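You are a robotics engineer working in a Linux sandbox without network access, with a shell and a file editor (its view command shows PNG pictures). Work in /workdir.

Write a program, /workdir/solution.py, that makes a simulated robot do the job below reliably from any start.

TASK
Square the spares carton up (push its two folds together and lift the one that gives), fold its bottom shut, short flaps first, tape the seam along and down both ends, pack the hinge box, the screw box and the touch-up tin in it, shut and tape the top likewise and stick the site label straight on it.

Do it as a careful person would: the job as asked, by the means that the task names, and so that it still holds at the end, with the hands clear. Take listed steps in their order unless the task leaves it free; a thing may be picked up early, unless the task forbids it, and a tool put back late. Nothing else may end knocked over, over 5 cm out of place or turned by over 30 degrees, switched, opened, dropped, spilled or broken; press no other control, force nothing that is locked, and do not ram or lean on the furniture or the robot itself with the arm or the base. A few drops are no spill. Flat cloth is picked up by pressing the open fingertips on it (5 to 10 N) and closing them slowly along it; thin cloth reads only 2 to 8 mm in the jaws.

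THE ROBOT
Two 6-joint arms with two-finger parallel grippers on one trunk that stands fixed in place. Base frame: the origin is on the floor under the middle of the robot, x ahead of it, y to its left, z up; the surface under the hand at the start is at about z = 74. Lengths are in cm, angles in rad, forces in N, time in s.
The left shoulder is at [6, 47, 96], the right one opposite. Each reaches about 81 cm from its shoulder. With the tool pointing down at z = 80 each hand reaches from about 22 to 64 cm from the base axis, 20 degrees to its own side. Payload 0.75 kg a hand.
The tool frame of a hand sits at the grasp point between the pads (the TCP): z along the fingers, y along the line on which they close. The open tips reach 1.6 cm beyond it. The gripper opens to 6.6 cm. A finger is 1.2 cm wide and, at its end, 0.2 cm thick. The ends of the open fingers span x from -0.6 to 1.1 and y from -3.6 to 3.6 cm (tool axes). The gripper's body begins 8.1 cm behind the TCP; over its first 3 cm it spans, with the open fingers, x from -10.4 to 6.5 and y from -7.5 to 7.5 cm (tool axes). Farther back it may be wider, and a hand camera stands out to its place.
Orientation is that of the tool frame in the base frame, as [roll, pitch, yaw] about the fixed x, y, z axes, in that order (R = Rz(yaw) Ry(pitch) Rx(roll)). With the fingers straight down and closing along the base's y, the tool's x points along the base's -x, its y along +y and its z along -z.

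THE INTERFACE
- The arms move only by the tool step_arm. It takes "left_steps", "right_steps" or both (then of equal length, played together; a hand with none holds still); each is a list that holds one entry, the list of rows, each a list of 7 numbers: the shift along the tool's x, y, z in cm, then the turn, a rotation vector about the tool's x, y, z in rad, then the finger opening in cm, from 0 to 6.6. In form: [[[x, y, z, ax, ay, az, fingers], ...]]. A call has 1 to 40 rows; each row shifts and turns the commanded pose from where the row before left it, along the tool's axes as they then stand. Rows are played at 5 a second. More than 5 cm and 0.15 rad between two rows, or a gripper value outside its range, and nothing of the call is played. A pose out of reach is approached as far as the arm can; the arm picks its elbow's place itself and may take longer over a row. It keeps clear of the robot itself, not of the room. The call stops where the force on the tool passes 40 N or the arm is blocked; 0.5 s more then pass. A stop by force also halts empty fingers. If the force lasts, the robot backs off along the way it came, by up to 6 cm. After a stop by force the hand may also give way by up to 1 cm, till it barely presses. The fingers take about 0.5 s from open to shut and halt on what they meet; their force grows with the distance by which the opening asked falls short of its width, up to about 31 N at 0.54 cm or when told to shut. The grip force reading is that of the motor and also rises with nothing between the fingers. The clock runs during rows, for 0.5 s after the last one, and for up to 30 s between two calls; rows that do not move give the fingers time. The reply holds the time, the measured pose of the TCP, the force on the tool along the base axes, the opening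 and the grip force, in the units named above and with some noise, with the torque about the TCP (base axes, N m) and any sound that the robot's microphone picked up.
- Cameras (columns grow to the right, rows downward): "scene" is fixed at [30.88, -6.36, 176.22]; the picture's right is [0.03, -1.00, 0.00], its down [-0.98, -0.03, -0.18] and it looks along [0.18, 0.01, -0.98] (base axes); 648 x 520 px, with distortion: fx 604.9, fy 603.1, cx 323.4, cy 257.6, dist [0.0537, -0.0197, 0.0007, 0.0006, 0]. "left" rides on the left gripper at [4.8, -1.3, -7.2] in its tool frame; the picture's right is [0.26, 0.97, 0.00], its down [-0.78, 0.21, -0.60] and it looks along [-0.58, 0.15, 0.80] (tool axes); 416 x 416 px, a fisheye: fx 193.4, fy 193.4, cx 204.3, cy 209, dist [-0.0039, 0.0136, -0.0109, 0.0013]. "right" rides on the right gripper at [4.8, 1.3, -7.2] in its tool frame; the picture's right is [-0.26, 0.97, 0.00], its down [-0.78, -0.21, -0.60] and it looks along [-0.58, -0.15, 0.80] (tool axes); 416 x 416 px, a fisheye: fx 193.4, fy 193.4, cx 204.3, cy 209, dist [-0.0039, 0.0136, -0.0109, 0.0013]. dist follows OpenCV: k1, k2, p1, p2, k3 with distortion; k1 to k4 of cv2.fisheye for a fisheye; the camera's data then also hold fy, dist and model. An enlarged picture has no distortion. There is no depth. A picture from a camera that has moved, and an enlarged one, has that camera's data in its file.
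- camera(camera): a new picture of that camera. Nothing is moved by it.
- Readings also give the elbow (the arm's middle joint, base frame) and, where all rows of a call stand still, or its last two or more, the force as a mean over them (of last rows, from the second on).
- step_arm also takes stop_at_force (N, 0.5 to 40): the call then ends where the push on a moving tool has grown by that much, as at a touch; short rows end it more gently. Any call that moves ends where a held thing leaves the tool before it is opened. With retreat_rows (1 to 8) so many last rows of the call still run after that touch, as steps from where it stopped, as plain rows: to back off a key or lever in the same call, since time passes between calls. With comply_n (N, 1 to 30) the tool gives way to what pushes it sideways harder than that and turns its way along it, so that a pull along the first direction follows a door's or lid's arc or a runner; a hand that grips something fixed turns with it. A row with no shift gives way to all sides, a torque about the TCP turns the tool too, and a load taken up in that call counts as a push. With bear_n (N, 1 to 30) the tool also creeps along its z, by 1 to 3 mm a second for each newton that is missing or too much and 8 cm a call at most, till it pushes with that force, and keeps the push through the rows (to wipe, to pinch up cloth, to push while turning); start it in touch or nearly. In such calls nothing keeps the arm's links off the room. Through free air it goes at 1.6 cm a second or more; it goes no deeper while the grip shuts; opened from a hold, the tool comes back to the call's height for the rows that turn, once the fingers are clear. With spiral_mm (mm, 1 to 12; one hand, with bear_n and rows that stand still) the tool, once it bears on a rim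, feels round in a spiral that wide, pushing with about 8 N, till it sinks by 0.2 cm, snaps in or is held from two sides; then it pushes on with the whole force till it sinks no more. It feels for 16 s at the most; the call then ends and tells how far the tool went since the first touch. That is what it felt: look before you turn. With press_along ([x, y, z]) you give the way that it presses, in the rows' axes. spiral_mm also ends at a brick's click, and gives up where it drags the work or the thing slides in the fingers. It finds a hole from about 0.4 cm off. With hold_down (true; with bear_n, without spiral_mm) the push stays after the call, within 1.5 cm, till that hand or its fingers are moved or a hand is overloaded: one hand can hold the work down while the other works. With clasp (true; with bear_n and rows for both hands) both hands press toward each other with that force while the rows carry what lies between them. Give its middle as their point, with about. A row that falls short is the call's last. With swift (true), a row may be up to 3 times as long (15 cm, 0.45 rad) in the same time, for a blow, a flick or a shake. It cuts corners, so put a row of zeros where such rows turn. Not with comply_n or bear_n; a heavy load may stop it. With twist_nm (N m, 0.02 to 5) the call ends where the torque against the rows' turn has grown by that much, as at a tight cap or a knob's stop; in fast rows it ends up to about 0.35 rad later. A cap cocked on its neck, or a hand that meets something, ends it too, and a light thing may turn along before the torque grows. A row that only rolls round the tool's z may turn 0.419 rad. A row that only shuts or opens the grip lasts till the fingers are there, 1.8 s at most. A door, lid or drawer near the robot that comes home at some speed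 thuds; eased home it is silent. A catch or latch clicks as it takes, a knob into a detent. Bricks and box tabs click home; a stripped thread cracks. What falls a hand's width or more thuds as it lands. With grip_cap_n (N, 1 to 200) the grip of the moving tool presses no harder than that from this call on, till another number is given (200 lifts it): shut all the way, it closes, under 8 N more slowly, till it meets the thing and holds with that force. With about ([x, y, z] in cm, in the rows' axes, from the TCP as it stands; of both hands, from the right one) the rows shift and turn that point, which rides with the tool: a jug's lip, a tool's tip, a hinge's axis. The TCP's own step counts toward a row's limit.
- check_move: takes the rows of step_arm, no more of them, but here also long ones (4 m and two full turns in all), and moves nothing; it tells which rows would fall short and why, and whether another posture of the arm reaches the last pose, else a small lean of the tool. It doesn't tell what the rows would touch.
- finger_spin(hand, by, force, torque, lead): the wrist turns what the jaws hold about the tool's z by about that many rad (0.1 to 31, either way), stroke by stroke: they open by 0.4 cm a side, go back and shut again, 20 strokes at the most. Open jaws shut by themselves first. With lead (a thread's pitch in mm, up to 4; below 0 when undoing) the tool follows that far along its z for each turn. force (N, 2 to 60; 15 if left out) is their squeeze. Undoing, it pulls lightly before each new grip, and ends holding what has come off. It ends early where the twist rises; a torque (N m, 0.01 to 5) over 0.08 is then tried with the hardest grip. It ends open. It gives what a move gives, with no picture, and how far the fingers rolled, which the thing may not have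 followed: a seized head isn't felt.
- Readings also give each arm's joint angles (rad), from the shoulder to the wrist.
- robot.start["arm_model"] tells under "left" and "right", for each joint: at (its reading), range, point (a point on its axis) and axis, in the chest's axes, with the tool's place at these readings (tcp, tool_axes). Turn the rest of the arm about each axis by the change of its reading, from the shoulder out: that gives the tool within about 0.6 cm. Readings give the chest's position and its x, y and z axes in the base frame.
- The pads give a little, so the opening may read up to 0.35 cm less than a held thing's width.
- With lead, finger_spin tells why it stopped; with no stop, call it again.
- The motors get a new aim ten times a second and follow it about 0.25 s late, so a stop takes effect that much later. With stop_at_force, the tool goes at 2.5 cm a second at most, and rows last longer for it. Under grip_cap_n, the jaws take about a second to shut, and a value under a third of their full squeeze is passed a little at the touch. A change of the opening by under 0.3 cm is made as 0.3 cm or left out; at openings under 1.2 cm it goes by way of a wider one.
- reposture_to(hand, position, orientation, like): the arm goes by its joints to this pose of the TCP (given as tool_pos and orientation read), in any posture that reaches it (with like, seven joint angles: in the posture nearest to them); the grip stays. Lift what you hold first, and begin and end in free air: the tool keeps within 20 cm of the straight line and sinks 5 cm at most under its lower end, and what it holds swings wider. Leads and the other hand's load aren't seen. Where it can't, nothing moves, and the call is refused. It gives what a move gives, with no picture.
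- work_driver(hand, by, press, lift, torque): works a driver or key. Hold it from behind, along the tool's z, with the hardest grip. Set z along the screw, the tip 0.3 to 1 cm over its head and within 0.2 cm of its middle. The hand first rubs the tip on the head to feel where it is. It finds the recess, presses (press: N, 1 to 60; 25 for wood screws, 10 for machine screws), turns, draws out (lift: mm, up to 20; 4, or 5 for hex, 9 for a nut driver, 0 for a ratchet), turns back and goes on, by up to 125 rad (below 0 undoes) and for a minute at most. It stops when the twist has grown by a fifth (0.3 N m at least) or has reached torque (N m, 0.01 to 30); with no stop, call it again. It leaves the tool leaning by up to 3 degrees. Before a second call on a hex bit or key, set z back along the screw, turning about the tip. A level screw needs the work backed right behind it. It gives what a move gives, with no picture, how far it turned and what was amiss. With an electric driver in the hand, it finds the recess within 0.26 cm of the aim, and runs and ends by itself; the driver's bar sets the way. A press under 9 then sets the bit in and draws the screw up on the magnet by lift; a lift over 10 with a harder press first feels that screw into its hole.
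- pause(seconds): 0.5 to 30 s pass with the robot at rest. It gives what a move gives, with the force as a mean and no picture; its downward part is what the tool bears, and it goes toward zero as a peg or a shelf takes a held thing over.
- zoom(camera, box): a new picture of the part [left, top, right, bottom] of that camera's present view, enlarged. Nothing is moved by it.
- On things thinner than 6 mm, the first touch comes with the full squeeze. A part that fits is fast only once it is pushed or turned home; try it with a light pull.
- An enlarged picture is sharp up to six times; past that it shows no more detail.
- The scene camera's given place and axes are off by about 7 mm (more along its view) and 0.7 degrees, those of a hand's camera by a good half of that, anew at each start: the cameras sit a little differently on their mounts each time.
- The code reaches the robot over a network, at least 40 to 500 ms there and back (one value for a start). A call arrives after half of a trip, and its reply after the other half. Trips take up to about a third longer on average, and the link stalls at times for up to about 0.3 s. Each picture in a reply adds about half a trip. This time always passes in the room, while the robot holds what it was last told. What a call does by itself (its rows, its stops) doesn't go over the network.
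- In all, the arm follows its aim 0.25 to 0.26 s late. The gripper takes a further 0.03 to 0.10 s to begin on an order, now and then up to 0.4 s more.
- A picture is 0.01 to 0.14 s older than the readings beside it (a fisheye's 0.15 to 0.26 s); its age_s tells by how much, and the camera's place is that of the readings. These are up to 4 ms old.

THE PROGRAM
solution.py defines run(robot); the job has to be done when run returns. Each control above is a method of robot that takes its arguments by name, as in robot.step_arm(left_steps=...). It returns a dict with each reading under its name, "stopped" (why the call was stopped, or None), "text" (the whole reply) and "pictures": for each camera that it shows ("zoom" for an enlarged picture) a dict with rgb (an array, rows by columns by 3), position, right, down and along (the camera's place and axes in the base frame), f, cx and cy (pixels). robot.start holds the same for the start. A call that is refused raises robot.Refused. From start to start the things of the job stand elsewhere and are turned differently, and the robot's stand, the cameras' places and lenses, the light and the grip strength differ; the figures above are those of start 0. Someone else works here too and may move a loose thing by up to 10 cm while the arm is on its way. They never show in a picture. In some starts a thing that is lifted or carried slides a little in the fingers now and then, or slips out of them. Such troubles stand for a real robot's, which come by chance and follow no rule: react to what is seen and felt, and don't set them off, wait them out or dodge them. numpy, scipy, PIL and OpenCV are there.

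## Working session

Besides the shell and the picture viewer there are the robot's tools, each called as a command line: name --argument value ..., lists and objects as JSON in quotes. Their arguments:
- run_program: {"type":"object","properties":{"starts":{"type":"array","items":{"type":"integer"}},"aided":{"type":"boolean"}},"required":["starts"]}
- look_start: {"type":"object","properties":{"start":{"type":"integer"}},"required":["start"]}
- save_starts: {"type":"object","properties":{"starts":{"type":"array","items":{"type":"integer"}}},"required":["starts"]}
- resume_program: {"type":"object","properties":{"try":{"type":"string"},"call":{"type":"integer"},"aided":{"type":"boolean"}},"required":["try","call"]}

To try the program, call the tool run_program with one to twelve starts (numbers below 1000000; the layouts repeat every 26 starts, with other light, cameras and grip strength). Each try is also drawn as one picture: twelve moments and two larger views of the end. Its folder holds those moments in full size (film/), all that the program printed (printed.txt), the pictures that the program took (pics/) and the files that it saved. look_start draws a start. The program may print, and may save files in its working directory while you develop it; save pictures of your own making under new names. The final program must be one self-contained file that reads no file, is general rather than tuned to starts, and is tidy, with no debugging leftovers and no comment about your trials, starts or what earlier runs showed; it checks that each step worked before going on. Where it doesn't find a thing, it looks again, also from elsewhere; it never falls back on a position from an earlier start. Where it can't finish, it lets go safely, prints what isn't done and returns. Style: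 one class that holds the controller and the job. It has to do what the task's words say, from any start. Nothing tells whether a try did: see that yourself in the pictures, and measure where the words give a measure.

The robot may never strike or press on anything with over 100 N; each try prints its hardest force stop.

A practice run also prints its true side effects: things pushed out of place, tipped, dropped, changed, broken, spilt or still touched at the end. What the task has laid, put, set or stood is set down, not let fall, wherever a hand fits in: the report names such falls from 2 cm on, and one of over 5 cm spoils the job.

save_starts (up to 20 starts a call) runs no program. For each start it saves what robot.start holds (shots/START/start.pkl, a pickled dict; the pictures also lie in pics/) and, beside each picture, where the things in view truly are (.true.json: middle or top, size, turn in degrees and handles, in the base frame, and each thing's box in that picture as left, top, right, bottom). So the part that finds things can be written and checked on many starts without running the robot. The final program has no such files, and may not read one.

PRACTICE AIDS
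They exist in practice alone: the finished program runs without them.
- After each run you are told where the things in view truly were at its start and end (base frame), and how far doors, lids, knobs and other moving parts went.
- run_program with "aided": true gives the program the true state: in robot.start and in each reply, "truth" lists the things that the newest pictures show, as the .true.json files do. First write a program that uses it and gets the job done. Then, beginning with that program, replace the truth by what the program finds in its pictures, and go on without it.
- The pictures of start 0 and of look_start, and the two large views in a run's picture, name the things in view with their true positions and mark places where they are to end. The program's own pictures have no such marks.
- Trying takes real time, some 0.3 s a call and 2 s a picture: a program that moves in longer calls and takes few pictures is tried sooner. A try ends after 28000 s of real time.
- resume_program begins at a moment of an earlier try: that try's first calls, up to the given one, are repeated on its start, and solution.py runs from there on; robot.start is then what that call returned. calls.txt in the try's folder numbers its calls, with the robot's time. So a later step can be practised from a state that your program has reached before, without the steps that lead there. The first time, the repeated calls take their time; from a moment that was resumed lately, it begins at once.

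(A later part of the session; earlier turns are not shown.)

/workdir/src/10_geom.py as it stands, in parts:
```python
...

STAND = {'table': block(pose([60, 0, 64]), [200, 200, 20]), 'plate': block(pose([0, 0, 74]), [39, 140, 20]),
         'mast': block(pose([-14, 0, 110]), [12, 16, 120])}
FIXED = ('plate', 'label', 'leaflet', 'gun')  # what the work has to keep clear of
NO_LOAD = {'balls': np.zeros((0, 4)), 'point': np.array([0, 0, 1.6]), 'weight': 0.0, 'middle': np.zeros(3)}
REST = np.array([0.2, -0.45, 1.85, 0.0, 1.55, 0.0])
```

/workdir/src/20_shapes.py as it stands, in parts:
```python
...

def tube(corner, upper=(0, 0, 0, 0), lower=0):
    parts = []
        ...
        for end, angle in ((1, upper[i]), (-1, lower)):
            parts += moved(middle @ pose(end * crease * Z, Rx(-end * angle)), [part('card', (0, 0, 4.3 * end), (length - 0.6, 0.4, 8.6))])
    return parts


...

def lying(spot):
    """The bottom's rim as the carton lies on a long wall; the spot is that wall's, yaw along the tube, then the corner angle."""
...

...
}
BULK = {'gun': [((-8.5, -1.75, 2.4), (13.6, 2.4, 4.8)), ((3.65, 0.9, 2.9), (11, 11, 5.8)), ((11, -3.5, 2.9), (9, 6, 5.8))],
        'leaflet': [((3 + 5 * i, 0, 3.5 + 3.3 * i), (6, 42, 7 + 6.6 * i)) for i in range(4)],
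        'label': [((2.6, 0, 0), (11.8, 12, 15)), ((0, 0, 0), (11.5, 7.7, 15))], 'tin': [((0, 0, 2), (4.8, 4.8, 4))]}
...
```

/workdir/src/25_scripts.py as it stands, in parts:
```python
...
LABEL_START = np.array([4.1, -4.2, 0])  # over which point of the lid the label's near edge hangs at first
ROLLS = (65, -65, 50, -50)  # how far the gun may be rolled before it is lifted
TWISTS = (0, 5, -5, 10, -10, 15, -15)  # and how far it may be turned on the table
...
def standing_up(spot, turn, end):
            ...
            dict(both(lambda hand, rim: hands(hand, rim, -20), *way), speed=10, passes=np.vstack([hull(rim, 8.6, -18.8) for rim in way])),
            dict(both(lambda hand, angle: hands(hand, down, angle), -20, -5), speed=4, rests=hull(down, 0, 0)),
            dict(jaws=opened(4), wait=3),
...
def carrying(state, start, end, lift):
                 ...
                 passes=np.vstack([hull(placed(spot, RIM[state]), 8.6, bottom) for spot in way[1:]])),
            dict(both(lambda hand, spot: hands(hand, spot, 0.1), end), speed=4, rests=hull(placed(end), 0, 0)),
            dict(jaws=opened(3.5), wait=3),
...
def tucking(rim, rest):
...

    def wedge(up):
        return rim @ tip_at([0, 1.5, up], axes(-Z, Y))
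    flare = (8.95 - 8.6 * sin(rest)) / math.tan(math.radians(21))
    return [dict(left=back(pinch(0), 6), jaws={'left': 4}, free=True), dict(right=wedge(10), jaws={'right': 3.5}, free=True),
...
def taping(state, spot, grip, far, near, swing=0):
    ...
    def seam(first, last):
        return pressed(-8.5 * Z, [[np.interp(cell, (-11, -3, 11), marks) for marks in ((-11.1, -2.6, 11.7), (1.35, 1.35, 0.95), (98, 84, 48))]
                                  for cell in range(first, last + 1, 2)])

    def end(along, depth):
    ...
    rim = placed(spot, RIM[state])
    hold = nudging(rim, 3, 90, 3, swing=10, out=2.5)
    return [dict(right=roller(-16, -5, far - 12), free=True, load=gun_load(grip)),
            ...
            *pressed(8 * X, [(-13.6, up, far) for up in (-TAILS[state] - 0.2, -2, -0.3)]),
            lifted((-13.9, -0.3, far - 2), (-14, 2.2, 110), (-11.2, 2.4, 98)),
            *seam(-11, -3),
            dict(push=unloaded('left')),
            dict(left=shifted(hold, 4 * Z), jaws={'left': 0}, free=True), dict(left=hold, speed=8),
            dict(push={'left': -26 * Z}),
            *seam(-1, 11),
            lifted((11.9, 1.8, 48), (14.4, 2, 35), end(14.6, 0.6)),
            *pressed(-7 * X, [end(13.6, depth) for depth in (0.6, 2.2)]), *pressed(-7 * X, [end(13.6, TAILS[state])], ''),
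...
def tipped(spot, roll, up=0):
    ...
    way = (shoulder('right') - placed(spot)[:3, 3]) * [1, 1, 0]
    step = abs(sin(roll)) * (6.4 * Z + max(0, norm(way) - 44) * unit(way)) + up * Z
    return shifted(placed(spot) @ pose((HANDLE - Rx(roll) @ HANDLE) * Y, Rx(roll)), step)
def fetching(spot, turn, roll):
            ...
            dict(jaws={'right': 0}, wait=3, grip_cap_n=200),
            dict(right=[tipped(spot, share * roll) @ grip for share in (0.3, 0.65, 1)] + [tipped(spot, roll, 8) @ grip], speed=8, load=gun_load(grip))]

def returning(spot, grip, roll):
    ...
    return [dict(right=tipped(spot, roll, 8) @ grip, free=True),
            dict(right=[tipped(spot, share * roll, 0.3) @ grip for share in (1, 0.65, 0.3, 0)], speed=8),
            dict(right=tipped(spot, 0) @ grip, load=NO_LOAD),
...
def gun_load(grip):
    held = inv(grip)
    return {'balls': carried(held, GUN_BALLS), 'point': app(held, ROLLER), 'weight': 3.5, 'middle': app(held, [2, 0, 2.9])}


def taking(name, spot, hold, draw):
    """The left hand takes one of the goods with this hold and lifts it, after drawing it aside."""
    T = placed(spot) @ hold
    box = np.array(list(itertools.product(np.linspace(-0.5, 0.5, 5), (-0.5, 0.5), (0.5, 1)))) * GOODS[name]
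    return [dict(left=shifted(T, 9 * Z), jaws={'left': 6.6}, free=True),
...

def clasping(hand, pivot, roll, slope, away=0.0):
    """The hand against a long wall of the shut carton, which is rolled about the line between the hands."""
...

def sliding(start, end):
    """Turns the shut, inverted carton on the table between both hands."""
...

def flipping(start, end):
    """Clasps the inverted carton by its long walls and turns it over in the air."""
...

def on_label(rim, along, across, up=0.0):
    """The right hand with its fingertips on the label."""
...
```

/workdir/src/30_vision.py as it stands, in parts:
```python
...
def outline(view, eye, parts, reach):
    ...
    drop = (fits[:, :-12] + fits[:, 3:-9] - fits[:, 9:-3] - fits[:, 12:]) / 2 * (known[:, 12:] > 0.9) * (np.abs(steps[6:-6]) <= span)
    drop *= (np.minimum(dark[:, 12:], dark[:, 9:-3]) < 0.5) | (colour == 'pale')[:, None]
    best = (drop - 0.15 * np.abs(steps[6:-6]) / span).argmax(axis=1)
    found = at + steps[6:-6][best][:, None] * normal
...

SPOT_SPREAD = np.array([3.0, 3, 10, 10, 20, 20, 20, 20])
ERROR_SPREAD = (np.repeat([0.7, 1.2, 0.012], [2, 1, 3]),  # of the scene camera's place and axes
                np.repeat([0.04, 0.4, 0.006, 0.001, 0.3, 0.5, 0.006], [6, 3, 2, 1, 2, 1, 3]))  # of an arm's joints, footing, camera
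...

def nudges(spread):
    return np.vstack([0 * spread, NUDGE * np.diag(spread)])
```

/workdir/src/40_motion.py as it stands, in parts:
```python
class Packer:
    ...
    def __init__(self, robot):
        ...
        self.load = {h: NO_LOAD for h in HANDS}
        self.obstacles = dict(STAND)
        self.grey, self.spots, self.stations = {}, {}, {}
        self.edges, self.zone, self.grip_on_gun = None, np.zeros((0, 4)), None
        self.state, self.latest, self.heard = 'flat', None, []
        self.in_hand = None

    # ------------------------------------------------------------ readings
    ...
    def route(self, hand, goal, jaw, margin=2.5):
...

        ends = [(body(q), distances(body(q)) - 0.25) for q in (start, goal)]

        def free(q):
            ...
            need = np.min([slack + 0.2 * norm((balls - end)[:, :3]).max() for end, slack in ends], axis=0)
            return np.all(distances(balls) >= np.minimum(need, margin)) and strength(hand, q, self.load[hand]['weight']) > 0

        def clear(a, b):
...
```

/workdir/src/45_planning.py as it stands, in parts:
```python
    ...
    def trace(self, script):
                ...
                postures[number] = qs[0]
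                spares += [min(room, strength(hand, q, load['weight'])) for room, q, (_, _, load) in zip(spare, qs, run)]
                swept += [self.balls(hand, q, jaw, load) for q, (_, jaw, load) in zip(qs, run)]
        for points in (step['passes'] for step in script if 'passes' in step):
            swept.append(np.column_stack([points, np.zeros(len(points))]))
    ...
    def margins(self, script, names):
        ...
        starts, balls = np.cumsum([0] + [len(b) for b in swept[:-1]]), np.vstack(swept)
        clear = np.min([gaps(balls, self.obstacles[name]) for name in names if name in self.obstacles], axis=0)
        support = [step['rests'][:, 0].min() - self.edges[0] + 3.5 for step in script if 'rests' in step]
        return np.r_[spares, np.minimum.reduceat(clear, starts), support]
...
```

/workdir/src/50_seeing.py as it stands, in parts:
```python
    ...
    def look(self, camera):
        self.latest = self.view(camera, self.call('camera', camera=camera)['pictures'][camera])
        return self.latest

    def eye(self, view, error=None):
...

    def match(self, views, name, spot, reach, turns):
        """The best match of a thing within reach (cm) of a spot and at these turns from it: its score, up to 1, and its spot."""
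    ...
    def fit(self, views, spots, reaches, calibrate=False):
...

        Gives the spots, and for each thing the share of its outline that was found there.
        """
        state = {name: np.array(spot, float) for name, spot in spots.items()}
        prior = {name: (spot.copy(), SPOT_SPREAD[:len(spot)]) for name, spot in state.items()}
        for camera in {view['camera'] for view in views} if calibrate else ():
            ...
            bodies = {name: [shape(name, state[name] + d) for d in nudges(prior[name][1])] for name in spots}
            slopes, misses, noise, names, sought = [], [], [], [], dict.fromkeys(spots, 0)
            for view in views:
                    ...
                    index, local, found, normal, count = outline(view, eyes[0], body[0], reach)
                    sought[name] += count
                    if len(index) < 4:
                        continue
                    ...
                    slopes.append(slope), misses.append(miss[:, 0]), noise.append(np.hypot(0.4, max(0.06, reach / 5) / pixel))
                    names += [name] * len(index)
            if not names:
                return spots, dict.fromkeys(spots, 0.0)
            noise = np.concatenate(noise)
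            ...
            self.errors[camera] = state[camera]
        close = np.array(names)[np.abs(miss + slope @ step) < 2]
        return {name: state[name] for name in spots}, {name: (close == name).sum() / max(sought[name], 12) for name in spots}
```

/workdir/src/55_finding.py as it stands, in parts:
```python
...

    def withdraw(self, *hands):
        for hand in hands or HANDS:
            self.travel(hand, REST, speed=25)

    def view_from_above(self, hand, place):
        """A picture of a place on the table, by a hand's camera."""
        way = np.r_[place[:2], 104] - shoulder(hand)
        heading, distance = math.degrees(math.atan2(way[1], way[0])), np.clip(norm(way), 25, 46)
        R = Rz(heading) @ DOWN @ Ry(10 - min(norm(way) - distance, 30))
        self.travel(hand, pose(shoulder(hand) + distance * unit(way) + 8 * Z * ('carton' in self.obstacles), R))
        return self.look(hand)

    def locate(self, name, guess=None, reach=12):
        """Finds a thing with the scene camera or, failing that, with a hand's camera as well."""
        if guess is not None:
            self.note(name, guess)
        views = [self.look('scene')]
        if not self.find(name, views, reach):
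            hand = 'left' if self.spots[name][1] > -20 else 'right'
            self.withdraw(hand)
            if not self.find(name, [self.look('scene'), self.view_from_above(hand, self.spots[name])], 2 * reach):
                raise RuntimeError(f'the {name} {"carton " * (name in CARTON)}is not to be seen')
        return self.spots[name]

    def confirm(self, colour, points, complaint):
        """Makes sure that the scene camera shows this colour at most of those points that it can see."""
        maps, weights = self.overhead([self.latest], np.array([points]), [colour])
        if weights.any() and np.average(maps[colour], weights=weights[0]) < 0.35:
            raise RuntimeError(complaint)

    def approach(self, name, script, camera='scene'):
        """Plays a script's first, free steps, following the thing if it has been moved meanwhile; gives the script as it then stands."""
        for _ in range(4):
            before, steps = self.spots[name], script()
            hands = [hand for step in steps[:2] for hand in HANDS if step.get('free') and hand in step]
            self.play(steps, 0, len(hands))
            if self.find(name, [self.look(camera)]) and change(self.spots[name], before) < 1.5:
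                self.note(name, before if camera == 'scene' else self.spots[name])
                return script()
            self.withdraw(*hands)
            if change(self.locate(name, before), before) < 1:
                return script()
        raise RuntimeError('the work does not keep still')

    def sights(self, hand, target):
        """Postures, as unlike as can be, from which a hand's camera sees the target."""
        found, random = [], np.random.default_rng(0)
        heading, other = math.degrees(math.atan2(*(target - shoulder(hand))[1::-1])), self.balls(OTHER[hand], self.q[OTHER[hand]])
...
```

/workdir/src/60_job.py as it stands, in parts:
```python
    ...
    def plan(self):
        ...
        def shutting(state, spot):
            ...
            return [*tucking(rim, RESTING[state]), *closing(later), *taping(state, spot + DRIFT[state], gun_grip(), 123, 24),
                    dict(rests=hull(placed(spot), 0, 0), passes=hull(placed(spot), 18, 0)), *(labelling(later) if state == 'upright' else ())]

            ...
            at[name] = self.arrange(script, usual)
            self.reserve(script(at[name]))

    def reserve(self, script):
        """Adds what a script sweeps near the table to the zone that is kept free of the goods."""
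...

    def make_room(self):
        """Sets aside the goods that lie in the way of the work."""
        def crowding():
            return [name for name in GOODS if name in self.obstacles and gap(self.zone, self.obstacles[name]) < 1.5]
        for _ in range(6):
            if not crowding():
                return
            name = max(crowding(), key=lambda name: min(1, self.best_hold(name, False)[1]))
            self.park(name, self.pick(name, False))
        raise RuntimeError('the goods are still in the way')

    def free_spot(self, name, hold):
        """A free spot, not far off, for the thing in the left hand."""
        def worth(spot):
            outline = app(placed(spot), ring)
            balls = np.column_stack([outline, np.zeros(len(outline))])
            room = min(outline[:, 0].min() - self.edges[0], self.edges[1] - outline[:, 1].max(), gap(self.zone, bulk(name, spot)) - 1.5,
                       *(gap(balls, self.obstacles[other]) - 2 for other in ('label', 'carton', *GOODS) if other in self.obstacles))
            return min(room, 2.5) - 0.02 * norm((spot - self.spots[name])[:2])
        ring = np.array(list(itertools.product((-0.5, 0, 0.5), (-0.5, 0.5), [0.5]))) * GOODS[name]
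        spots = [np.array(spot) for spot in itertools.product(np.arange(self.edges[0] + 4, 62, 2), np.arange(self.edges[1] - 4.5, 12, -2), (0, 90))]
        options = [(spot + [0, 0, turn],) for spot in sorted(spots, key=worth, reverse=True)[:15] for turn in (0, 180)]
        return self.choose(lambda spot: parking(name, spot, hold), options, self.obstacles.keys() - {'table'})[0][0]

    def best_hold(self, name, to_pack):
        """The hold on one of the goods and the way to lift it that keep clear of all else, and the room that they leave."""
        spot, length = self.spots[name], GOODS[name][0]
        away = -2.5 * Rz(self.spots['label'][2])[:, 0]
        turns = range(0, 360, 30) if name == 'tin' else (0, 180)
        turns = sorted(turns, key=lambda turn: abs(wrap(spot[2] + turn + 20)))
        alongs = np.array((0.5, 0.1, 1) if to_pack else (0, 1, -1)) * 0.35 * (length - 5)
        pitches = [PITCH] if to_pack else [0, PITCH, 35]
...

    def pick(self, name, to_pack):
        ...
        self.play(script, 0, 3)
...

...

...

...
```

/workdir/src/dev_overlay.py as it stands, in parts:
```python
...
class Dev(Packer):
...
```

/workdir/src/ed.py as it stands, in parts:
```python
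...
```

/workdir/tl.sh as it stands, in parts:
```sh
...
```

```bash
cd /workdir/runs; ../tl.sh 090_start70 300,318; sed -n 370,470p 090_start70/log.txt | grep -n "TROUBLE\|find gun" | cut -c1-150 | head -12; grep -h "^(np" 090_start*/log.txt | sed -e 's/array//g; s/np.float64//g; s/  */ /g' | cut -c1-125
```

```text
 find gun share [0.77 0.8 ] [43.1 -45.7 31.5] true [42.8 -45.5 32 ]
[293] take_gun F[2 0 2] w5.49
[294] take_gun F[1 0 5] w2.2
[295] take_gun F[8 -3 -8] w2.2 [-28.1 18.9 -8.3] aim [-28.1 18.9 -8.4] s0
[296] tape F[6 1 -0] w2.2 [-0.1 7.1 29 ] aim [-0 7 29.7] s165
[298] tape F[-7 -2 -3] w2.2 [-15.3 0.4 -5.9] aim [-16 0 -5] s113
 slip [0 0.03 0.17 0.22 0.33 0.6 ] [-2.78 0 -11.62] swing 40.0
 gun in hand (age 0): centre [0.6 -0.4 -0.4] handle [0.6 -0.4 -0.5] pivot -0.6
[301] tape F[5 2 -2] w2.2 [-16.6 4.9 30 ] aim [-16.5 4.7 30.3] s40
[303] tape F[-8 -2 -6] w2.2 [-15.9 0.2 -5.9] aim [-16 -0 -5] s105
[304] tape F[-12 -3 -7] w2.2 [-14.4 0.2 -4.8] aim [-14.4 -0 -4.7] s113
[305] tape F[-2 -1 -3] w2.2 [-10.9 -1.1 -3.8] aim [-13.6 0 -4.5] s118
[306] coax F[18 2 -3] w2.2 [-9.8 -1.3 -4 ] aim [-13.6 0 -4.5] s120
[307] coax F[15 2 -4] w2.2 [-9.7 -0.5 -3.9] aim [-13.5 1.1 -4.5] s120
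[308] coax F[15 2 -4] w2.2 [-9.6 -2.7 -4 ] aim [-13.7 -1.1 -4.5] s120
[309] coax F[18 3 -2] w2.2 [-8.7 -1.8 -3.6] aim [-13.6 0 -4.5] s121
[310] coax F[17 2 -3] w2.2 [-8.7 0.5 -3.6] aim [-13.4 2.2 -4.5] s121
[311] coax F[16 3 -4] w2.2 [-8.7 -4.1 -3.7] aim [-13.8 -2.2 -4.5] s121
TROUBLE the tape does not take [('tape', 1786), ('coax', 1299)]
6:  find gun FAILED share [0. 0.] [ 43.1 -45.7  31.5] true [ 83.6 -41.3 155. ]
8:  find gun FAILED share [0. 0.] [ 43.1 -45.7  31.5] true [ 83.6 -41.3 155. ]
11:  find gun FAILED share [0. 0.] [ 43.1 -45.7  31.5] true [ 83.6 -41.3 155. ]
12:TROUBLE the gun is not to be seen [('tape', 1783), ('take_gun', 1751), ('approach', 1483), ('locate', 1464)]
19:  find gun FAILED share [0. 0.] [ 43.1 -45.7  31.5] true [ 83.6 -41.3 155. ]
21:  find gun FAILED share [0. 0.] [ 43.1 -45.7  31.5] true [ 83.6 -41.3 155. ]
24:  find gun FAILED share [0. 0.] [ 43.1 -45.7  31.5] true [ 83.6 -41.3 155. ]
25:TROUBLE the gun is not to be seen [('tape', 1783), ('take_gun', 1751), ('approach', 1483), ('locate', 1464)]
32:  find gun FAILED share [0. 0.] [ 43.1 -45.7  31.5] true [ 83.6 -41.3 155. ]
34:  find gun FAILED share [0. 0.] [ 43.1 -45.7  31.5] true [ 83.6 -41.3 155. ]
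37:  find gun FAILED share [0. 0.] [ 43.1 -45.7  31.5] true [ 83.6 -41.3 155. ]
38:TROUBLE the gun is not to be seen [('shut', 1792), ('tape', 1783), ('take_gun', 1751), ('approach', 1483), ('locate', 1464)]
((25.75), (49.75)) {('shut', 'inverted'): ([ 39.29, -11.47, 155.15]), ('shut', 'upright'): ([ 45.04, -9.54, 146.03]), 'square
((25.5), (49.75)) {('shut', 'inverted'): ([ 39.24, -11.55, 155.03]), ('shut', 'upright'): ([ 41.56, -5.98, 150.68]), 'square'
((26.5), (40.5)) {('shut', 'inverted'): ([ 39.73, -11.54, 154.13]), ('shut', 'upright'): ([ 42.05, -8.19, 151.14]), 'square':
((26.0), (40.0)) {('shut', 'inverted'): ([ 39.11, -10.52, 154.3 ]), ('shut', 'upright'): ([ 38.59, -15.47, 141. ]), 'square':
((25.5), (44.75)) {('shut', 'inverted'): ([ 39.46, -11.64, 155.34]), ('shut', 'upright'): ([ 44.78, -10.39, 147.42]), 'square
((25.75), (49.75)) {('shut', 'inverted'): ([ 39.37, -11.45, 155.29]), ('shut', 'upright'): ([ 44.81, -10.06, 147.02]), 'squar
```

```bash
cd /workdir/src; cat > ev.py <<'E'
"""offline check of carton fits on all dumps of the given runs"""
exec(open('/workdir/src/vz.py').read())
rng=np.random.default_rng(0)
for dirn in sys.argv[1:]:
  for r in sorted(glob.glob(f'/workdir/runs/{dirn}*')):
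    key=os.path.basename(r).replace('start',''); rows=[]; last=None
    for f in sorted(glob.glob(r+'/dump/*scene.pkl')):
        c=int(f.split('/')[-1][:4])
        if c<90 or c>420: continue
        d=pickle.load(open(f,'rb')); t=d['things'].get('inside')
        if not t or t['call']!=c: continue
        name={92:'inverted',75:'upright'}.get(round(t['top'][2]))
        if name not in d['spots']: continue
        b,v,d=load(key,c); t=true_carton(d,name,d['spots'][name][2])
        sig=(name,tuple((t/3).round()),d['where'].split(':')[0])
        if sig==last or 'check_grip' in d['where'] or 'report' in d['where']: continue
        last=sig; g=t.copy(); g[:3]+=rng.normal(0,[.7,.7,2.5]); g[3]=90; g[4:]=np.where(t[4:]>89,90,t[4:].round(-1))
        s,sh=b.fit([v],{name:g},(2,1.2,.7,.4,.3)); rows.append([c,*(s[name]-t)[:4],sh[name],t[6]>89])
    R=np.array(rows); m=np.median(R[:,1:4],axis=0); E=R[:,1:5]-np.r_[m,0]
    print(key,len(R),'gauge',m,'rms',np.sqrt((E**2).mean(0)),'share min/med',R[:,5].min().round(2),np.median(R[:,5]).round(2),'bad',[(int(x[0]),*e.round(1).tolist(),int(x[6])) for x,e in zip(R,E) if (abs(e)>[.5,.5,1.8,4]).any()])
E
python3 ev.py 090 > /tmp/o1 &
python3 - <<'E'
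import time; time.sleep(3)
from ed import *
sub('30_vision.py',"""    drop *= (np.minimum(dark[:, 12:], dark[:, 9:-3]) < 0.5) | (colour == 'pale')[:, None]
""","""    trusted = (colour == 'pale') | (colour == 'card') & ~hidden(origin, points, view['arms'] * [1, 1, 1, 1.8])
    drop *= (np.minimum(dark[:, 12:], dark[:, 9:-3]) < 0.5) | trusted[:, None]
""")
sub('50_seeing.py',"prior = {name: (spot.copy(), SPOT_SPREAD[:len(spot)]) for name, spot in state.items()}","prior = {name: (spot.copy(), spread(spot)) for name, spot in state.items()}")
sub('40_motion.py',"SPOT_SPREAD = np.array([3.0, 3, 10, 10, 20, 20, 20, 20])\n","") if 'SPOT_SPREAD' in open('40_motion.py').read() else sub('30_vision.py',"SPOT_SPREAD = np.array([3.0, 3, 10, 10, 20, 20, 20, 20])\n","")
sub('30_vision.py',"""def nudges(spread):
    return np.vstack([0 * spread, NUDGE * np.diag(spread)])
""","""def spread(spot):
    \"\"\"How far each value of a spot may be off; a carton with all its flaps shut has a fixed shape.\"\"\"
    return np.array([3, 3, 10, 1.5, 0.1, 0.1, 0.1, 0.1] if min(spot[4:], default=0) > 89 else [3.0, 3, 10, 6, 15, 15, 15, 15])[:len(spot)]


def nudges(spreads):
    return np.vstack([0 * spreads, NUDGE * np.diag(spreads)])
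""")
E
python3 ev.py 090 > /tmp/o2; wait; cat /tmp/o1 /tmp/o2 | cut -c1-330
```

```text
090_53 12 gauge [0.53 0.01 0.84] rms [0.23 0.31 1.21 1.55] share min/med 0.42 0.55 bad [(173, -0.5, -0.8, 3.1, -4.5, 1)]
090_55 8 gauge [0.31 0.19 1.22] rms [0.27 0.23 1.41 1.78] share min/med 0.41 0.54 bad [(146, 0.7, -0.2, -0.5, 0.2, 0), (170, -0.2, -0.5, 3.9, -4.9, 1)]
090_58 15 gauge [0.89 0.48 0.96] rms [0.2  0.25 0.44 0.82] share min/med 0.46 0.57 bad [(173, 0.3, -0.5, 0.4, 0.6, 0), (176, 0.4, -0.6, -0.2, 0.9, 0)]
090_63 6 gauge [0.9  0.06 0.02] rms [0.35 0.45 1.49 0.88] share min/med 0.57 0.66 bad [(318, 0.0, -0.0, -2.7, 1.7, 1), (332, 0.8, 1.0, -2.3, -1.0, 1)]
090_69 17 gauge [ 0.2  -0.02 -0.57] rms [0.23 0.25 0.58 0.45] share min/med 0.52 0.62 bad []
090_70 14 gauge [ 0.63 -0.46 -0.01] rms [0.2  0.18 0.36 1.83] share min/med 0.39 0.62 bad [(223, 0.7, -0.3, 0.2, -6.5, 0)]
090_53 12 gauge [ 0.69 -0.05  0.02] rms [0.18 0.28 1.04 0.62] share min/med 0.34 0.77 bad [(173, -0.5, -0.8, 2.9, -0.6, 1)]
090_55 8 gauge [0.41 0.11 0.91] rms [0.18 0.23 1.44 0.62] share min/med 0.29 0.75 bad [(170, 0.0, -0.3, 4.0, -1.2, 1)]
090_58 15 gauge [0.72 0.41 1.39] rms [0.25 0.16 0.7  0.83] share min/med 0.41 0.73 bad [(212, 0.2, -0.4, 2.4, -0.0, 1)]
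090_63 6 gauge [0.89 0.06 0.03] rms [0.14 0.29 1.51 1.21] share min/med 0.64 0.75 bad [(318, 0.0, -0.1, -2.9, 1.9, 1), (332, 0.0, 0.5, -2.2, 2.1, 1)]
090_69 17 gauge [ 0.22 -0.01 -0.56] rms [0.23 0.23 0.55 0.73] share min/med 0.67 0.81 bad [(260, -0.5, 0.0, 0.1, 1.1, 0)]
090_70 14 gauge [ 0.64 -0.44  0.09] rms [0.07 0.15 0.48 0.62] share min/med 0.52 0.75 bad []
```

```bash
cd /workdir/src; python3 - <<'E'
from ed import *
sub('50_seeing.py',"""    def match(self""","""    def seam(self, view, rim):
        \"\"\"The dark line between the long flaps: how plain it is, how far it lies off the rim's middle and how far it is turned.\"\"\"
        best, across = (0, 0, 0), np.arange(-50, 51) * 0.06
        maps, weights = self.overhead([view], app(rim, grid(np.arange(-44, 45) / 4, across, 0)), ['rgb', 'card'])
        light = maps['rgb'].mean(axis=2) + 0.05
        beside, card = (np.minimum(np.roll(a, 7, 1), np.roll(a, -7, 1)) for a in (light, maps['card'] * (weights[0] > 0.3)))
        groove = np.clip(1 - light / beside, 0, 0.5) * card
        for turn in np.arange(-7, 7.1, 0.25):
            line = sum(np.roll(row, -round((i - 44) / 4 * sin(turn) / 0.06)) for i, row in enumerate(groove)) / 4
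            best = max(best, (line.max() - np.median(line), across[line.argmax()], turn))
        return best

    def match(self""")
E
cat > /tmp/t1.py <<'E'
exec(open('/workdir/src/vz.py').read())
for r in sorted(glob.glob('/workdir/runs/090*')):
    key=os.path.basename(r).replace('start','')
    for c in re.findall(r'== \d+t call (\d+)',open(r+'/log.txt').read())[:2]:
        b,v,d=load(key,int(c)); name={92:'inverted',75:'upright'}[round(d['things']['inside']['top'][2])]
        t=true_carton(d,name,155); s=b.fit([v],{name:np.r_[t[:3],[90]*5]},(2,1.2,.7,.4,.3))[0][name]
        rim=placed(s,RIM[name]); q,a,turn=b.seam(v,rim); print(key,c,round(q,2),(s-t)[:3],np.r_[app(rim,a*Y)[:2],s[2]+turn]-t[:3])
E
python3 /tmp/t1.py
```

```text
090_53 173 3.26 [ 0.22 -0.87  3.02] [0.58 0.02 0.02]
090_55 170 3.78 [ 0.34 -0.15  5.35] [0.43 0.51 1.6 ]
090_55 262 3.51 [0.25 0.25 2.38] [0.32 0.61 1.13]
090_58 212 0.06 [0.92 0.04 3.64] [1.62 1.57 0.14]
090_63 212 1.04 [ 0.36 -0.8  -1.31] [ 0.22 -1.06  2.19]
090_69 182 5.14 [ 0.3  -0.22 -0.89] [ 0.32 -0.17  0.11]
090_69 353 4.7 [-0.16  0.04 -0.67] [-0.13  0.09 -0.42]
090_70 169 3.6 [ 0.57 -0.42  0.16] [ 0.59 -0.36  0.16]
090_70 265 3.24 [ 0.66 -0.46 -0.47] [ 0.68 -0.41 -0.47]
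```

```bash
cd /workdir/src; python3 - <<'E'
from ed import *
sub('20_shapes.py' if 'def tube' in open('20_shapes.py').read() else '10_geom.py',"""            parts += moved(middle @ pose(end * crease * Z, Rx(-end * angle)), [part('card', (0, 0, 4.3 * end), (length - 0.6, 0.4, 8.6))])
""","""            splayed = i > 1 and angle == 0 and min(upper) > 89
            parts += moved(middle @ pose(end * crease * Z, Rx(-end * angle)),
                           [part('any' if splayed else 'card', (0, 0, 4.3 * end), (length - 0.6, 0.4, 8.6))])
""")
sub('50_seeing.py',"""slopes, misses, noise, names, sought = [], [], [], [], dict.fromkeys(spots, 0)""","""slopes, misses, noise, shares = [], [], [], {name: [0.0] for name in spots}""")
sub('50_seeing.py',"""                    sought[name] += count
""","")
sub('50_seeing.py',"""                    names += [name] * len(index)
            if not names:
""","""                    shares[name].append((np.abs(miss[:, 0]) < np.hypot(0.8, 0.2 / pixel)).sum() / max(count, 20))
            if not slopes:
""")
sub('50_seeing.py',"""        close = np.array(names)[np.abs(miss + slope @ step) < 2]
        return {name: state[name] for name in spots}, {name: (close == name).sum() / max(sought[name], 12) for name in spots}
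""","""        return {name: state[name] for name in spots}, {name: sorted(found)[-1 - len(found) // 5] for name, found in shares.items()}
""")
sub('50_seeing.py',"and for each thing the share of its outline that was found there.","and for each thing the share of its outline that the better views show there.")
E
python3 ev.py 090 | cut -c1-330; python3 /tmp/t1.py
```

```text
090_53 12 gauge [ 0.66 -0.   -0.17] rms [0.11 0.21 0.81 0.78] share min/med 0.74 0.87 bad [(173, -0.0, 0.4, -1.8, 1.4, 1)]
090_55 8 gauge [0.39 0.23 0.71] rms [0.18 0.28 0.5  0.5 ] share min/med 0.73 0.79 bad [(170, 0.0, 0.7, -1.2, 0.6, 1)]
090_58 15 gauge [0.72 0.41 1.35] rms [0.22 0.14 0.32 1.  ] share min/med 0.52 0.82 bad []
090_63 6 gauge [0.77 0.06 0.03] rms [0.14 0.2  1.01 1.21] share min/med 0.71 0.8 bad [(318, 0.1, -0.1, -2.3, 1.8, 1)]
090_69 17 gauge [ 0.22 -0.16 -0.49] rms [0.24 0.24 0.58 0.72] share min/med 0.81 0.91 bad [(260, -0.5, 0.2, 0.0, 1.1, 0)]
090_70 14 gauge [ 0.64 -0.44  0.09] rms [0.07 0.15 0.48 0.62] share min/med 0.53 0.8 bad []
090_53 173 3.25 [ 0.64  0.35 -1.99] [0.5  0.08 0.01]
090_55 170 3.78 [ 0.39  0.88 -0.5 ] [0.31 0.53 1.5 ]
090_55 262 3.5 [ 0.31  0.92 -0.61] [0.24 0.63 1.14]
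090_58 212 0.06 [1.07 0.36 0.89] [1.64 1.48 0.64]
090_63 212 1.04 [ 0.36 -0.8  -1.31] [ 0.22 -1.06  2.19]
090_69 182 5.12 [ 0.3  -0.22 -0.77] [ 0.33 -0.17 -0.02]
090_69 353 4.7 [-0.16  0.04 -0.67] [-0.13  0.09 -0.42]
090_70 169 3.6 [ 0.57 -0.42  0.16] [ 0.59 -0.36  0.16]
090_70 265 3.24 [ 0.66 -0.46 -0.47] [ 0.68 -0.41 -0.47]
```

```bash
cd /workdir/src; grep -l "^BULK" *.py; grep -l "^STAND" *.py; python3 - <<'E'
from ed import *
# flip with crossed fingers
swap('25_scripts.py','def clasping(','def sliding(','''def clasping(hand, pivot, roll, slope, away=0.0, twist=0):
    """The hand against a long wall of the shut carton, which is rolled about the line between the hands."""
    inward = SIDE[hand] * Y
    R = Ry(twist) @ axes(inward * cos(slope) - Z * sin(slope), Z)
    return pivot @ pose(R=Ry(roll)) @ tip_at(-inward * (8.9 + away + 0.6 * abs(sin(slope))), R)


''')
swap('25_scripts.py','def flipping(','def on_label(','''def flipping(start, end, twist=30):
    """Clasps the inverted carton by its long walls and turns it over in the air.

    The hands are twisted against each other, so that the carton cannot swing between two of the fingertips.
    """
    def hands(hand, frame, roll=0, away=0):
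        return clasping(hand, frame, roll, 6 * cos(roll + twist * SIDE[hand]), away, twist * SIDE[hand])
    pivot, high, rolls = placed(start, RIM['inverted'] - 6.7), placed(end, 94), range(0, 181, 15)
    swept = [hull(high @ pose(R=Ry(roll)) @ pose(6.7 * Z), 0, -18.8) for roll in rolls[::2]]
    return [dict(left=hands('left', pivot, 0, 2.5), jaws={'left': 6}, free=True), dict(right=hands('right', pivot, 0, 2.5), jaws={'right': 6}, free=True),
            dict(both(hands, pivot), speed=5),
            dict(push={hand: 11 * SIDE[hand] * pivot[:3, 1] for hand in HANDS}),
            dict(both(hands, shifted(pivot, 3.3 * Z)), speed=8),
            dict(both(lambda hand, roll: hands(hand, high, roll), *rolls), speed=10, passes=np.vstack(swept)),
            dict(both(lambda hand, height: hands(hand, placed(end, height), 180), 84, 80.9), speed=6,
                 rests=footprint(end), passes=hull(placed(end), 19, 0)),
            dict(push=unloaded(*HANDS)),
            dict(both(lambda hand, away: hands(hand, placed(end, 82), 180, away), 3), speed=6)]


''')
sub('25_scripts.py',"rests=hull(down, 0, 0)","rests=footprint(end)")
sub('25_scripts.py',"rests=hull(placed(end), 0, 0)","rests=footprint(end)",2)
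sub('60_job.py',"rests=hull(placed(spot), 0, 0)","rests=footprint(spot)")
sub('20_shapes.py',"def lying(spot):",'''def footprint(spot):
    """The part of the standing carton that has to be over the table."""
    return app(placed(spot), [(x, y, 0) for x in (-7.5, 7.5) for y in (-4.5, 4.5)])


def lying(spot):''')
# gun
sub('25_scripts.py',"""        return pressed(-8.5 * Z, [[np.interp(cell, (-11, -3, 11), marks) for marks in ((-11.1, -2.6, 11.7), (1.35, 1.35, 0.95), (98, 84, 48))]
                                  for cell in range(first, last + 1, 2)])
""","""        return pressed(-8 * Z, [(min(cell + 0.4, 1.06 * cell + 0.6), 1.3, 79 - cell) for cell in range(first, last + 1, 2)])
""")
sub('25_scripts.py',"(-14, 2.2, 110), (-11.2, 2.4, 98))","(-14, 2.2, far - 14), (-11.2, 2.4, 90))")
sub('25_scripts.py',"lifted((11.9, 1.8, 48), (14.4, 2, 35), end(14.6, 0.6))","lifted((11.7, 1.9, 67), (14.4, 2, 35), end(14.6, 0.6))")
sub('25_scripts.py',"hold = nudging(rim, 3, 90, 3, swing=10, out=2.5)","hold = nudging(rim, 3, 90, 3, 52, 10, 2.5)")
sub('25_scripts.py',"dict(left=shifted(hold, 4 * Z), jaws","dict(left=back(hold, 5), jaws")
sub('40_motion.py',"""            return np.all(distances(balls) >= np.minimum(need, margin)) and strength(hand, q, self.load[hand]['weight']) > 0
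""","""            return np.all(distances(balls) >= np.minimum(need, margin)) and strength(hand, q, load['weight']) > weakest and dip(q) <= steepest
""")
sub('40_motion.py',"""        ends = [(body(q), distances(body(q)) - 0.25) for q in (start, goal)]
""","""        def dip(q):
            return abs(fk(hand, q)[2, 2])

        load, ends = self.load[hand], [(body(q), distances(body(q)) - 0.25) for q in (start, goal)]
        steepest, weakest = max(load['dip'], dip(start) + 0.04, dip(goal) + 0.04), min(0, strength(hand, start, load['weight']))
""")
sub('10_geom.py',"'weight': 0.0, 'middle': np.zeros(3)}","'weight': 0.0, 'middle': np.zeros(3), 'dip': 1.1}")
sub('25_scripts.py',"'middle': app(held, [2, 0, 2.9])}","'middle': app(held, [2, 0, 2.9]), 'dip': 0.4}")
sub('25_scripts.py',"ROLLS = (65, -65, 50, -50)","ROLLS = (72, -72, 62, -62, 50, -50)")
sub('25_scripts.py',"for share in (0.3, 0.65, 1)]","for share in (0.25, 0.5, 0.75, 1)]")
sub('25_scripts.py',"for share in (1, 0.65, 0.3, 0)]","for share in (1, 0.75, 0.5, 0.25, 0)]")
sub('25_scripts.py',"(6.4 * Z + max(","(6.1 * Z + max(")
# wedge
sub('25_scripts.py',"""    def wedge(up):
        return rim @ tip_at([0, 1.5, up], axes(-Z, Y))
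""","""    def wedge(up):
        return rim @ tip_at([0, 1.5, up], axes(-Z - 0.2 * (up > 8) * Y, Y))
""")
# plate, gun bulk
sub('10_geom.py',"'plate': block(pose([0, 0, 74]), [39, 140, 20])","'plate': block(pose([0, 0, 80.75]), [39, 140, 6.5])")
sub('20_shapes.py',"""BULK = {'gun': [((-8.5, -1.75, 2.4), (13.6, 2.4, 4.8)), ((3.65, 0.9, 2.9), (11, 11, 5.8)), ((11, -3.5, 2.9), (9, 6, 5.8))],
""","""BULK = {'gun': [((-8.5, -1.75, 2.4), (13.6, 2.4, 4.8)), ((11, -3.5, 2.9), (9, 6, 5.8)),
                *(((3.65, 0.9, 2.9), (*size, 5.8)) for size in ((11, 5), (8.6, 8.6), (5, 11)))],
""")
sub('45_planning.py',"""                spares += [min(room, strength(hand, q, load['weight'])) for room, q, (_, _, load) in zip(spare, qs, run)]
                swept += [self.balls(hand, q, jaw, load) for q, (_, jaw, load) in zip(qs, run)]
""","""                for room, q, (_, jaw, load) in zip(spare, qs, run):
                    swept.append(self.balls(hand, q, jaw, load))
                    spares.append(min(room, strength(hand, q, load['weight']), gap(swept[-1], STAND['plate']) + 1.6))
""")
# goods
swap('25_scripts.py','def taking(','    box = np.array','''def taking(name, spot, hold, draw, tilt):
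    """The left hand takes one of the goods with this hold and lifts it, after drawing it aside. Tilted, it reaches farther."""
    T = placed(spot, TABLE + abs(tilt) / 30) @ hold @ pose(R=Rx(tilt))
''')
swap('60_job.py','    def make_room(','    def check_width(','''    def make_room(self):
        """Sets aside the goods that lie in the way of the work, or where the carton would keep the hand from them."""
        def in_the_way(name):
            return gap(self.zone, self.obstacles[name]) < 1.5 or self.best_hold(name, True, ('plate', 'label', 'packing'))[1] < 0.3
        for _ in range(6):
            crowding = list(filter(in_the_way, GOODS))
            if not crowding:
                return
            name = max(crowding, key=lambda name: min(1, self.best_hold(name, False)[1]))
            self.park(name, self.pick(name, False))
        raise RuntimeError('the goods are still in the way')

    def free_spot(self, name, hold):
        """A free spot, not far off, for the thing in the left hand."""
        def worth(spot):
            outline = app(placed(spot), ring)
            balls = np.column_stack([outline, np.zeros(len(outline))])
            room = min(outline[:, 0].min() - self.edges[0], self.edges[1] - outline[:, 1].max(),
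                       gap(self.zone, bulk(name, spot)) - 1.5, gap(balls, self.planned['packing']) - 8,
                       *(gap(balls, self.obstacles[other]) - 2 for other in ('label', 'carton', *GOODS) if other in self.obstacles))
            return min(room, 2.5) - 0.02 * norm((spot - self.spots[name])[:2])
        ring = np.array(list(itertools.product((-0.5, 0, 0.5), (-0.5, 0.5), [0.5]))) * GOODS[name]
        spots = [np.array(spot) for spot in itertools.product(np.arange(self.edges[0] + 4, 62, 2), np.arange(self.edges[1] - 4.5, 12, -2), (0, 90))]
        options = [(spot + [0, 0, turn],) for spot in sorted(spots, key=worth, reverse=True)[:15] for turn in (0, 180)]
        return self.choose(lambda spot: parking(name, spot, hold), options, self.obstacles.keys() - {'table'})[0][0]

    def best_hold(self, name, to_pack, names=None):
        """The hold on one of the goods and the way to lift it that keep clear of all else, and the room that they leave."""
        spot, length = self.spots[name], GOODS[name][0]
        away = -2.5 * Rz(self.spots['label'][2])[:, 0]
        turns = sorted(range(0, 360, 30) if name == 'tin' else (0, 180), key=lambda turn: abs(wrap(spot[2] + turn + 20)))
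        alongs = [0] if name == 'tin' else np.array((0.5, 0.1, 1) if to_pack else (0, 1, -1)) * 0.35 * (length - 5)
        styles = itertools.product((0, 16, -16), (0 * away, away), alongs, [PITCH] if to_pack else [0, PITCH, 35], turns)
        options = [(goods_hold(along, turn, pitch), draw, tilt) for tilt, draw, along, pitch, turn in styles]
        return self.choose(functools.partial(taking, name, spot), options, names or self.obstacles.keys() - {'table', name})

    def pick(self, name, to_pack):
        """Takes one of the goods with the left hand; gives the hand's pose in the thing's frame."""
        script = self.approach(name, lambda: taking(name, self.spots[name], *self.best_hold(name, to_pack)[0]), 'left')
        self.play(script, 0, 3)
        self.check_width(name)
        hold = self.best_hold(name, to_pack)[0][0] @ inv(self.aim('left')) @ self.tool('left')
        del self.obstacles[name]
        self.in_hand, self.load['left'] = (name, hold), goods_load(name, hold)
        self.play(script[3:])
        return hold

''')
sub('60_job.py',"""            self.reserve(script(at[name]))
""","""            self.reserve(script(at[name]))
        self.planned['packing'] = block(placed(at['crease', 'upright']), [27, 20, 40])
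""")
sub('45_planning.py',"""        clear = np.min([gaps(balls, self.obstacles[name]) for name in names if name in self.obstacles], axis=0)
""","""        clear = np.min([gaps(balls, obstacle) for name, obstacle in (self.obstacles | self.planned).items() if name in names], axis=0)
""")
sub('40_motion.py',"""        self.obstacles = dict(STAND)
""","""        self.obstacles, self.planned = dict(STAND), {}
""")
sub('40_motion.py',"""        self.state, self.latest, self.heard = 'flat', None, []
        self.in_hand = None
""","""        self.state, self.in_hand, self.latest, self.heard = 'flat', None, [], []
        self.rest = dict.fromkeys(HANDS, REST)
""")
# looking
sub('50_seeing.py',"""        self.latest = self.view(camera, self.call('camera', camera=camera)['pictures'][camera])
        return self.latest
""","""        return self.view(camera, self.call('camera', camera=camera)['pictures'][camera])

    def looks(self, name):
        \"\"\"Views by the scene camera and by each empty hand that is near the thing.\"\"\"
        near = [h for h in HANDS if self.load[h] is NO_LOAD and norm(self.aim(h)[:2, 3] - self.spots[name][:2]) < 42]
        self.latest = [self.look(camera) for camera in (*near, 'scene')]
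        return self.latest
""")
swap('55_finding.py','    def withdraw(','    def view_from_above(','''    def withdraw(self, *hands):
        for hand in hands or HANDS:
            if np.abs(self.q[hand] - self.rest[hand]).max() > 0.1:
                self.travel(hand, self.rest[hand], speed=25)

    def resting(self, hand, camera):
        """A posture to wait in, in which the arm hides little of the bench from a camera at this place."""
        bench = grid(np.arange(26, 60, 2), np.arange(-34, 20, 2), TABLE + 8)
        postures = [REST + [turn, lean, -lean, 0, 0, 0] for lean in (0, -0.3) for turn in (0, -0.4, -0.8, 0.3)]
        return min(postures, key=lambda q: hidden(camera, bench, self.balls(hand, q) + [0, 0, 0, 1.5]).mean() + 0.03 * norm(q - REST))

''')
swap('55_finding.py','    def locate(','    def sights(','''    def locate(self, name, guess=None, reach=12):
        """Finds a thing from where the hands are or, failing that, with a hand's camera over it."""
        if guess is not None:
            self.note(name, guess)
        if not self.find(name, self.looks(name), reach):
            hand = 'left' if self.spots[name][1] > -5 and not self.push['left'].any() or self.load['right']['weight'] else 'right'
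            self.withdraw(hand)
            if not self.find(name, [self.look('scene'), self.view_from_above(hand, self.spots[name])], 2 * reach):
                raise RuntimeError(f'the {name} {"carton " * (name in CARTON)}is not to be seen')
        return self.spots[name]

    def confirm(self, colour, points, complaint):
        """Makes sure that the latest views show this colour at most of those points that they can see."""
        maps, weights = self.overhead(self.latest, np.array([points]), [colour])
        if weights.max() > 1 and np.average(maps[colour], weights=weights.sum(axis=0)) < 0.35:
            raise RuntimeError(complaint)

    def approach(self, name, script, camera=None):
        """Plays a script's first, free steps, following the thing if it has been moved meanwhile; gives the script as it then stands.

        If a hand's camera is named, that alone is used, and the script is aimed by it.
        """
        for _ in range(4):
            before, steps = self.spots[name], script()
            hands = [hand for step in steps[:2] for hand in HANDS if step.get('free') and hand in step]
            self.play(steps, 0, len(hands))
            if self.find(name, [self.look(camera)] if camera else self.looks(name)) and change(self.spots[name], before) < 1.5:
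                self.note(name, self.spots[name] if camera else before)
                return script()
            self.withdraw(*hands)
            if change(self.locate(name, before), before) < 1:
                return script()
        raise RuntimeError('the work does not keep still')

''')
sub('55_finding.py',"""        self.withdraw()
        views = [self.look('scene')]
""","""        camera = np.array(self.robot.start['pictures']['scene']['position'])
        self.obstacles['camera'] = block(pose(camera), [8, 8, 8])
        self.rest = {hand: self.resting(hand, camera) for hand in HANDS}
        self.withdraw()
        views = [self.look('scene')]
""")
sub('60_job.py',"""        spot = self.locate(state, np.r_[spot[:3], [90] * 5])
        self.confirm('lit card', app(placed(spot, RIM[state]), [(0, y, 0) for y in (-2, -1, 1, 2)]), 'the long flaps are not shut')
""","""        self.note(state, np.r_[spot[:3], [90] * 5])
        self.travel('right', self.above('right', app(placed(spot), [-9, 6, 0])))
        rim = placed(self.locate(state), RIM[state])
        self.confirm('lit card', app(rim, [(x, y, 0) for x in (-2, 0) for y in (-2, -1, 1, 2)]), 'the long flaps are not shut')
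        plain, across, turn = max(self.seam(view, rim) for view in self.latest if view['camera'] != 'left')
        if plain > 2:
            self.note(state, self.spots[state] + np.r_[across * rim[:2, 1], turn, [0] * 5])
""")
swap('55_finding.py','    def view_from_above(','    def locate(','''    def above(self, hand, place):
        """The pose from which a hand's camera looks down on a place."""
        way = np.r_[place[:2], 104] - shoulder(hand)
        heading, distance = math.degrees(math.atan2(way[1], way[0])), np.clip(norm(way), 25, 46)
        R = Rz(heading) @ DOWN @ Ry(10 - min(norm(way) - distance, 30))
        return pose(shoulder(hand) + distance * unit(way) + 5 * Z * ('carton' in self.obstacles), R)

''')
sub('55_finding.py',"""            if not self.find(name, [self.look('scene'), self.view_from_above(hand, self.spots[name])], 2 * reach):
""","""            scene = self.look('scene')
            self.travel(hand, self.above(hand, self.spots[name]))
            if not self.find(name, [scene, self.look(hand)], 2 * reach):
""")
sub('dev_overlay.py',"self.overhead([self.latest], np.array([points]), [colour])","self.overhead(self.latest, np.array([points]), [colour])")
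sub('dev_overlay.py',"np.where(weights[0] > 0, maps[colour], np.nan)[0].round(1))","''.join('-' if w < .3 else str(min(9, int(m * 10))) for m, w in zip(maps[colour][0], weights.sum(axis=0)[0])))")
sub('dev_overlay.py',"            self.latest = None; ","""            self.load = {h: NO_LOAD if not len(l['balls']) else l if l['weight'] else LABEL_LOAD for h, l in self.load.items()}
            self.__dict__.setdefault('planned', {}); self.__dict__.setdefault('rest', dict.fromkeys(HANDS, REST)); self.obstacles.update(STAND)
            self.latest = []; """)
sub('dev_overlay.py',"    def label_error(","""    def seam(self, view, rim):
        r = super().seam(view, rim); log('  seam', view['camera'], np.round(r, 2)); return r

    def label_error(""")
sub('dev_overlay.py',"'look', 'wrapped',","'look', 'looks', '<listcomp>', 'wrapped',")
sub('dry.py',"def look(s,c): return None","def look(s,c): return {'camera':c}\n        def seam(s,*a): return (0,0,0)")
sub('dry.py',"if f>35 and i not in (12,13): f=20.7 if i in (16,19) else 24.5","f=20.7 if i in (16,19) else 35.7 if i in (12,13,24) else 30.7 if i in (0,20,25) else 25.7")
sub('dry.py',"s.edges=(min(f,35),l)","s.edges=(f,l)")
sub('pl.py',"if f>35 and i not in (12,13): f=20.7 if i in (16,19) else 24.5","f=20.7 if i in (16,19) else 35.7 if i in (12,13,24) else 30.7 if i in (0,20,25) else 25.7")
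sub('pl.py',"b.edges=(min(f,35),l)","b.edges=(f,l)")
sub('pl.py',"put(f'{h[0]}{n}sing',sg*20*q[4]-3)","put(f'{h[0]}{n}sing',np.interp(sg*q[4],(-2, 0.07, 0.14, 0.27, 2), (-40, 0.6, 0.8, 2, 40)))")
E
cat > /tmp/t3.py <<'E'
exec(open('/workdir/src/pl.py').read())
for i in (1,8,9,11,12,13,19,20,23):
    b=bench(i)
    for tw in (30,-30):
        sp=b.arrange(lambda s: flipping(s,s,tw),(40,-10,180)); print(i,tw,sp.round(),why(b,flipping(sp,sp,tw),lim=1.2))
print(ik('right',Packer.above(b,'right',[50,-20])))
E
python3 /tmp/t3.py
```

```text
20_shapes.py
10_geom.py
1 30 [ 34.  -9. 186.] 
1 -30 [ 37. -10. 169.] 
8 30 [ 35.  -8. 188.] 
8 -30 [ 35. -10. 172.] 
9 30 [ 43.  -6. 196.] 
9 -30 [ 35. -10. 173.] 
11 30 [ 37. -10. 190.] 
11 -30 [ 37. -10. 170.] 
12 30 [ 42. -10. 196.] 
12 -30 [ 42.   5. 164.] 
13 30 [ 43. -10. 196.] 
13 -30 [ 42.  17. 165.] c6label=1.2 rest6=1.0
19 30 [ 37. -10. 190.] 
19 -30 [ 34.  -9. 174.] 
20 30 [ 38. -15. 192.] 
20 -30 [ 37. -10. 169.] 
23 30 [ 46. -19. 199.] 
23 -30 [ 37. -10. 170.] 
(array([ 0.55,  0.38,  1.14,  0.  ,  1.68, -0.  ]), 6.5861573715129325)
```

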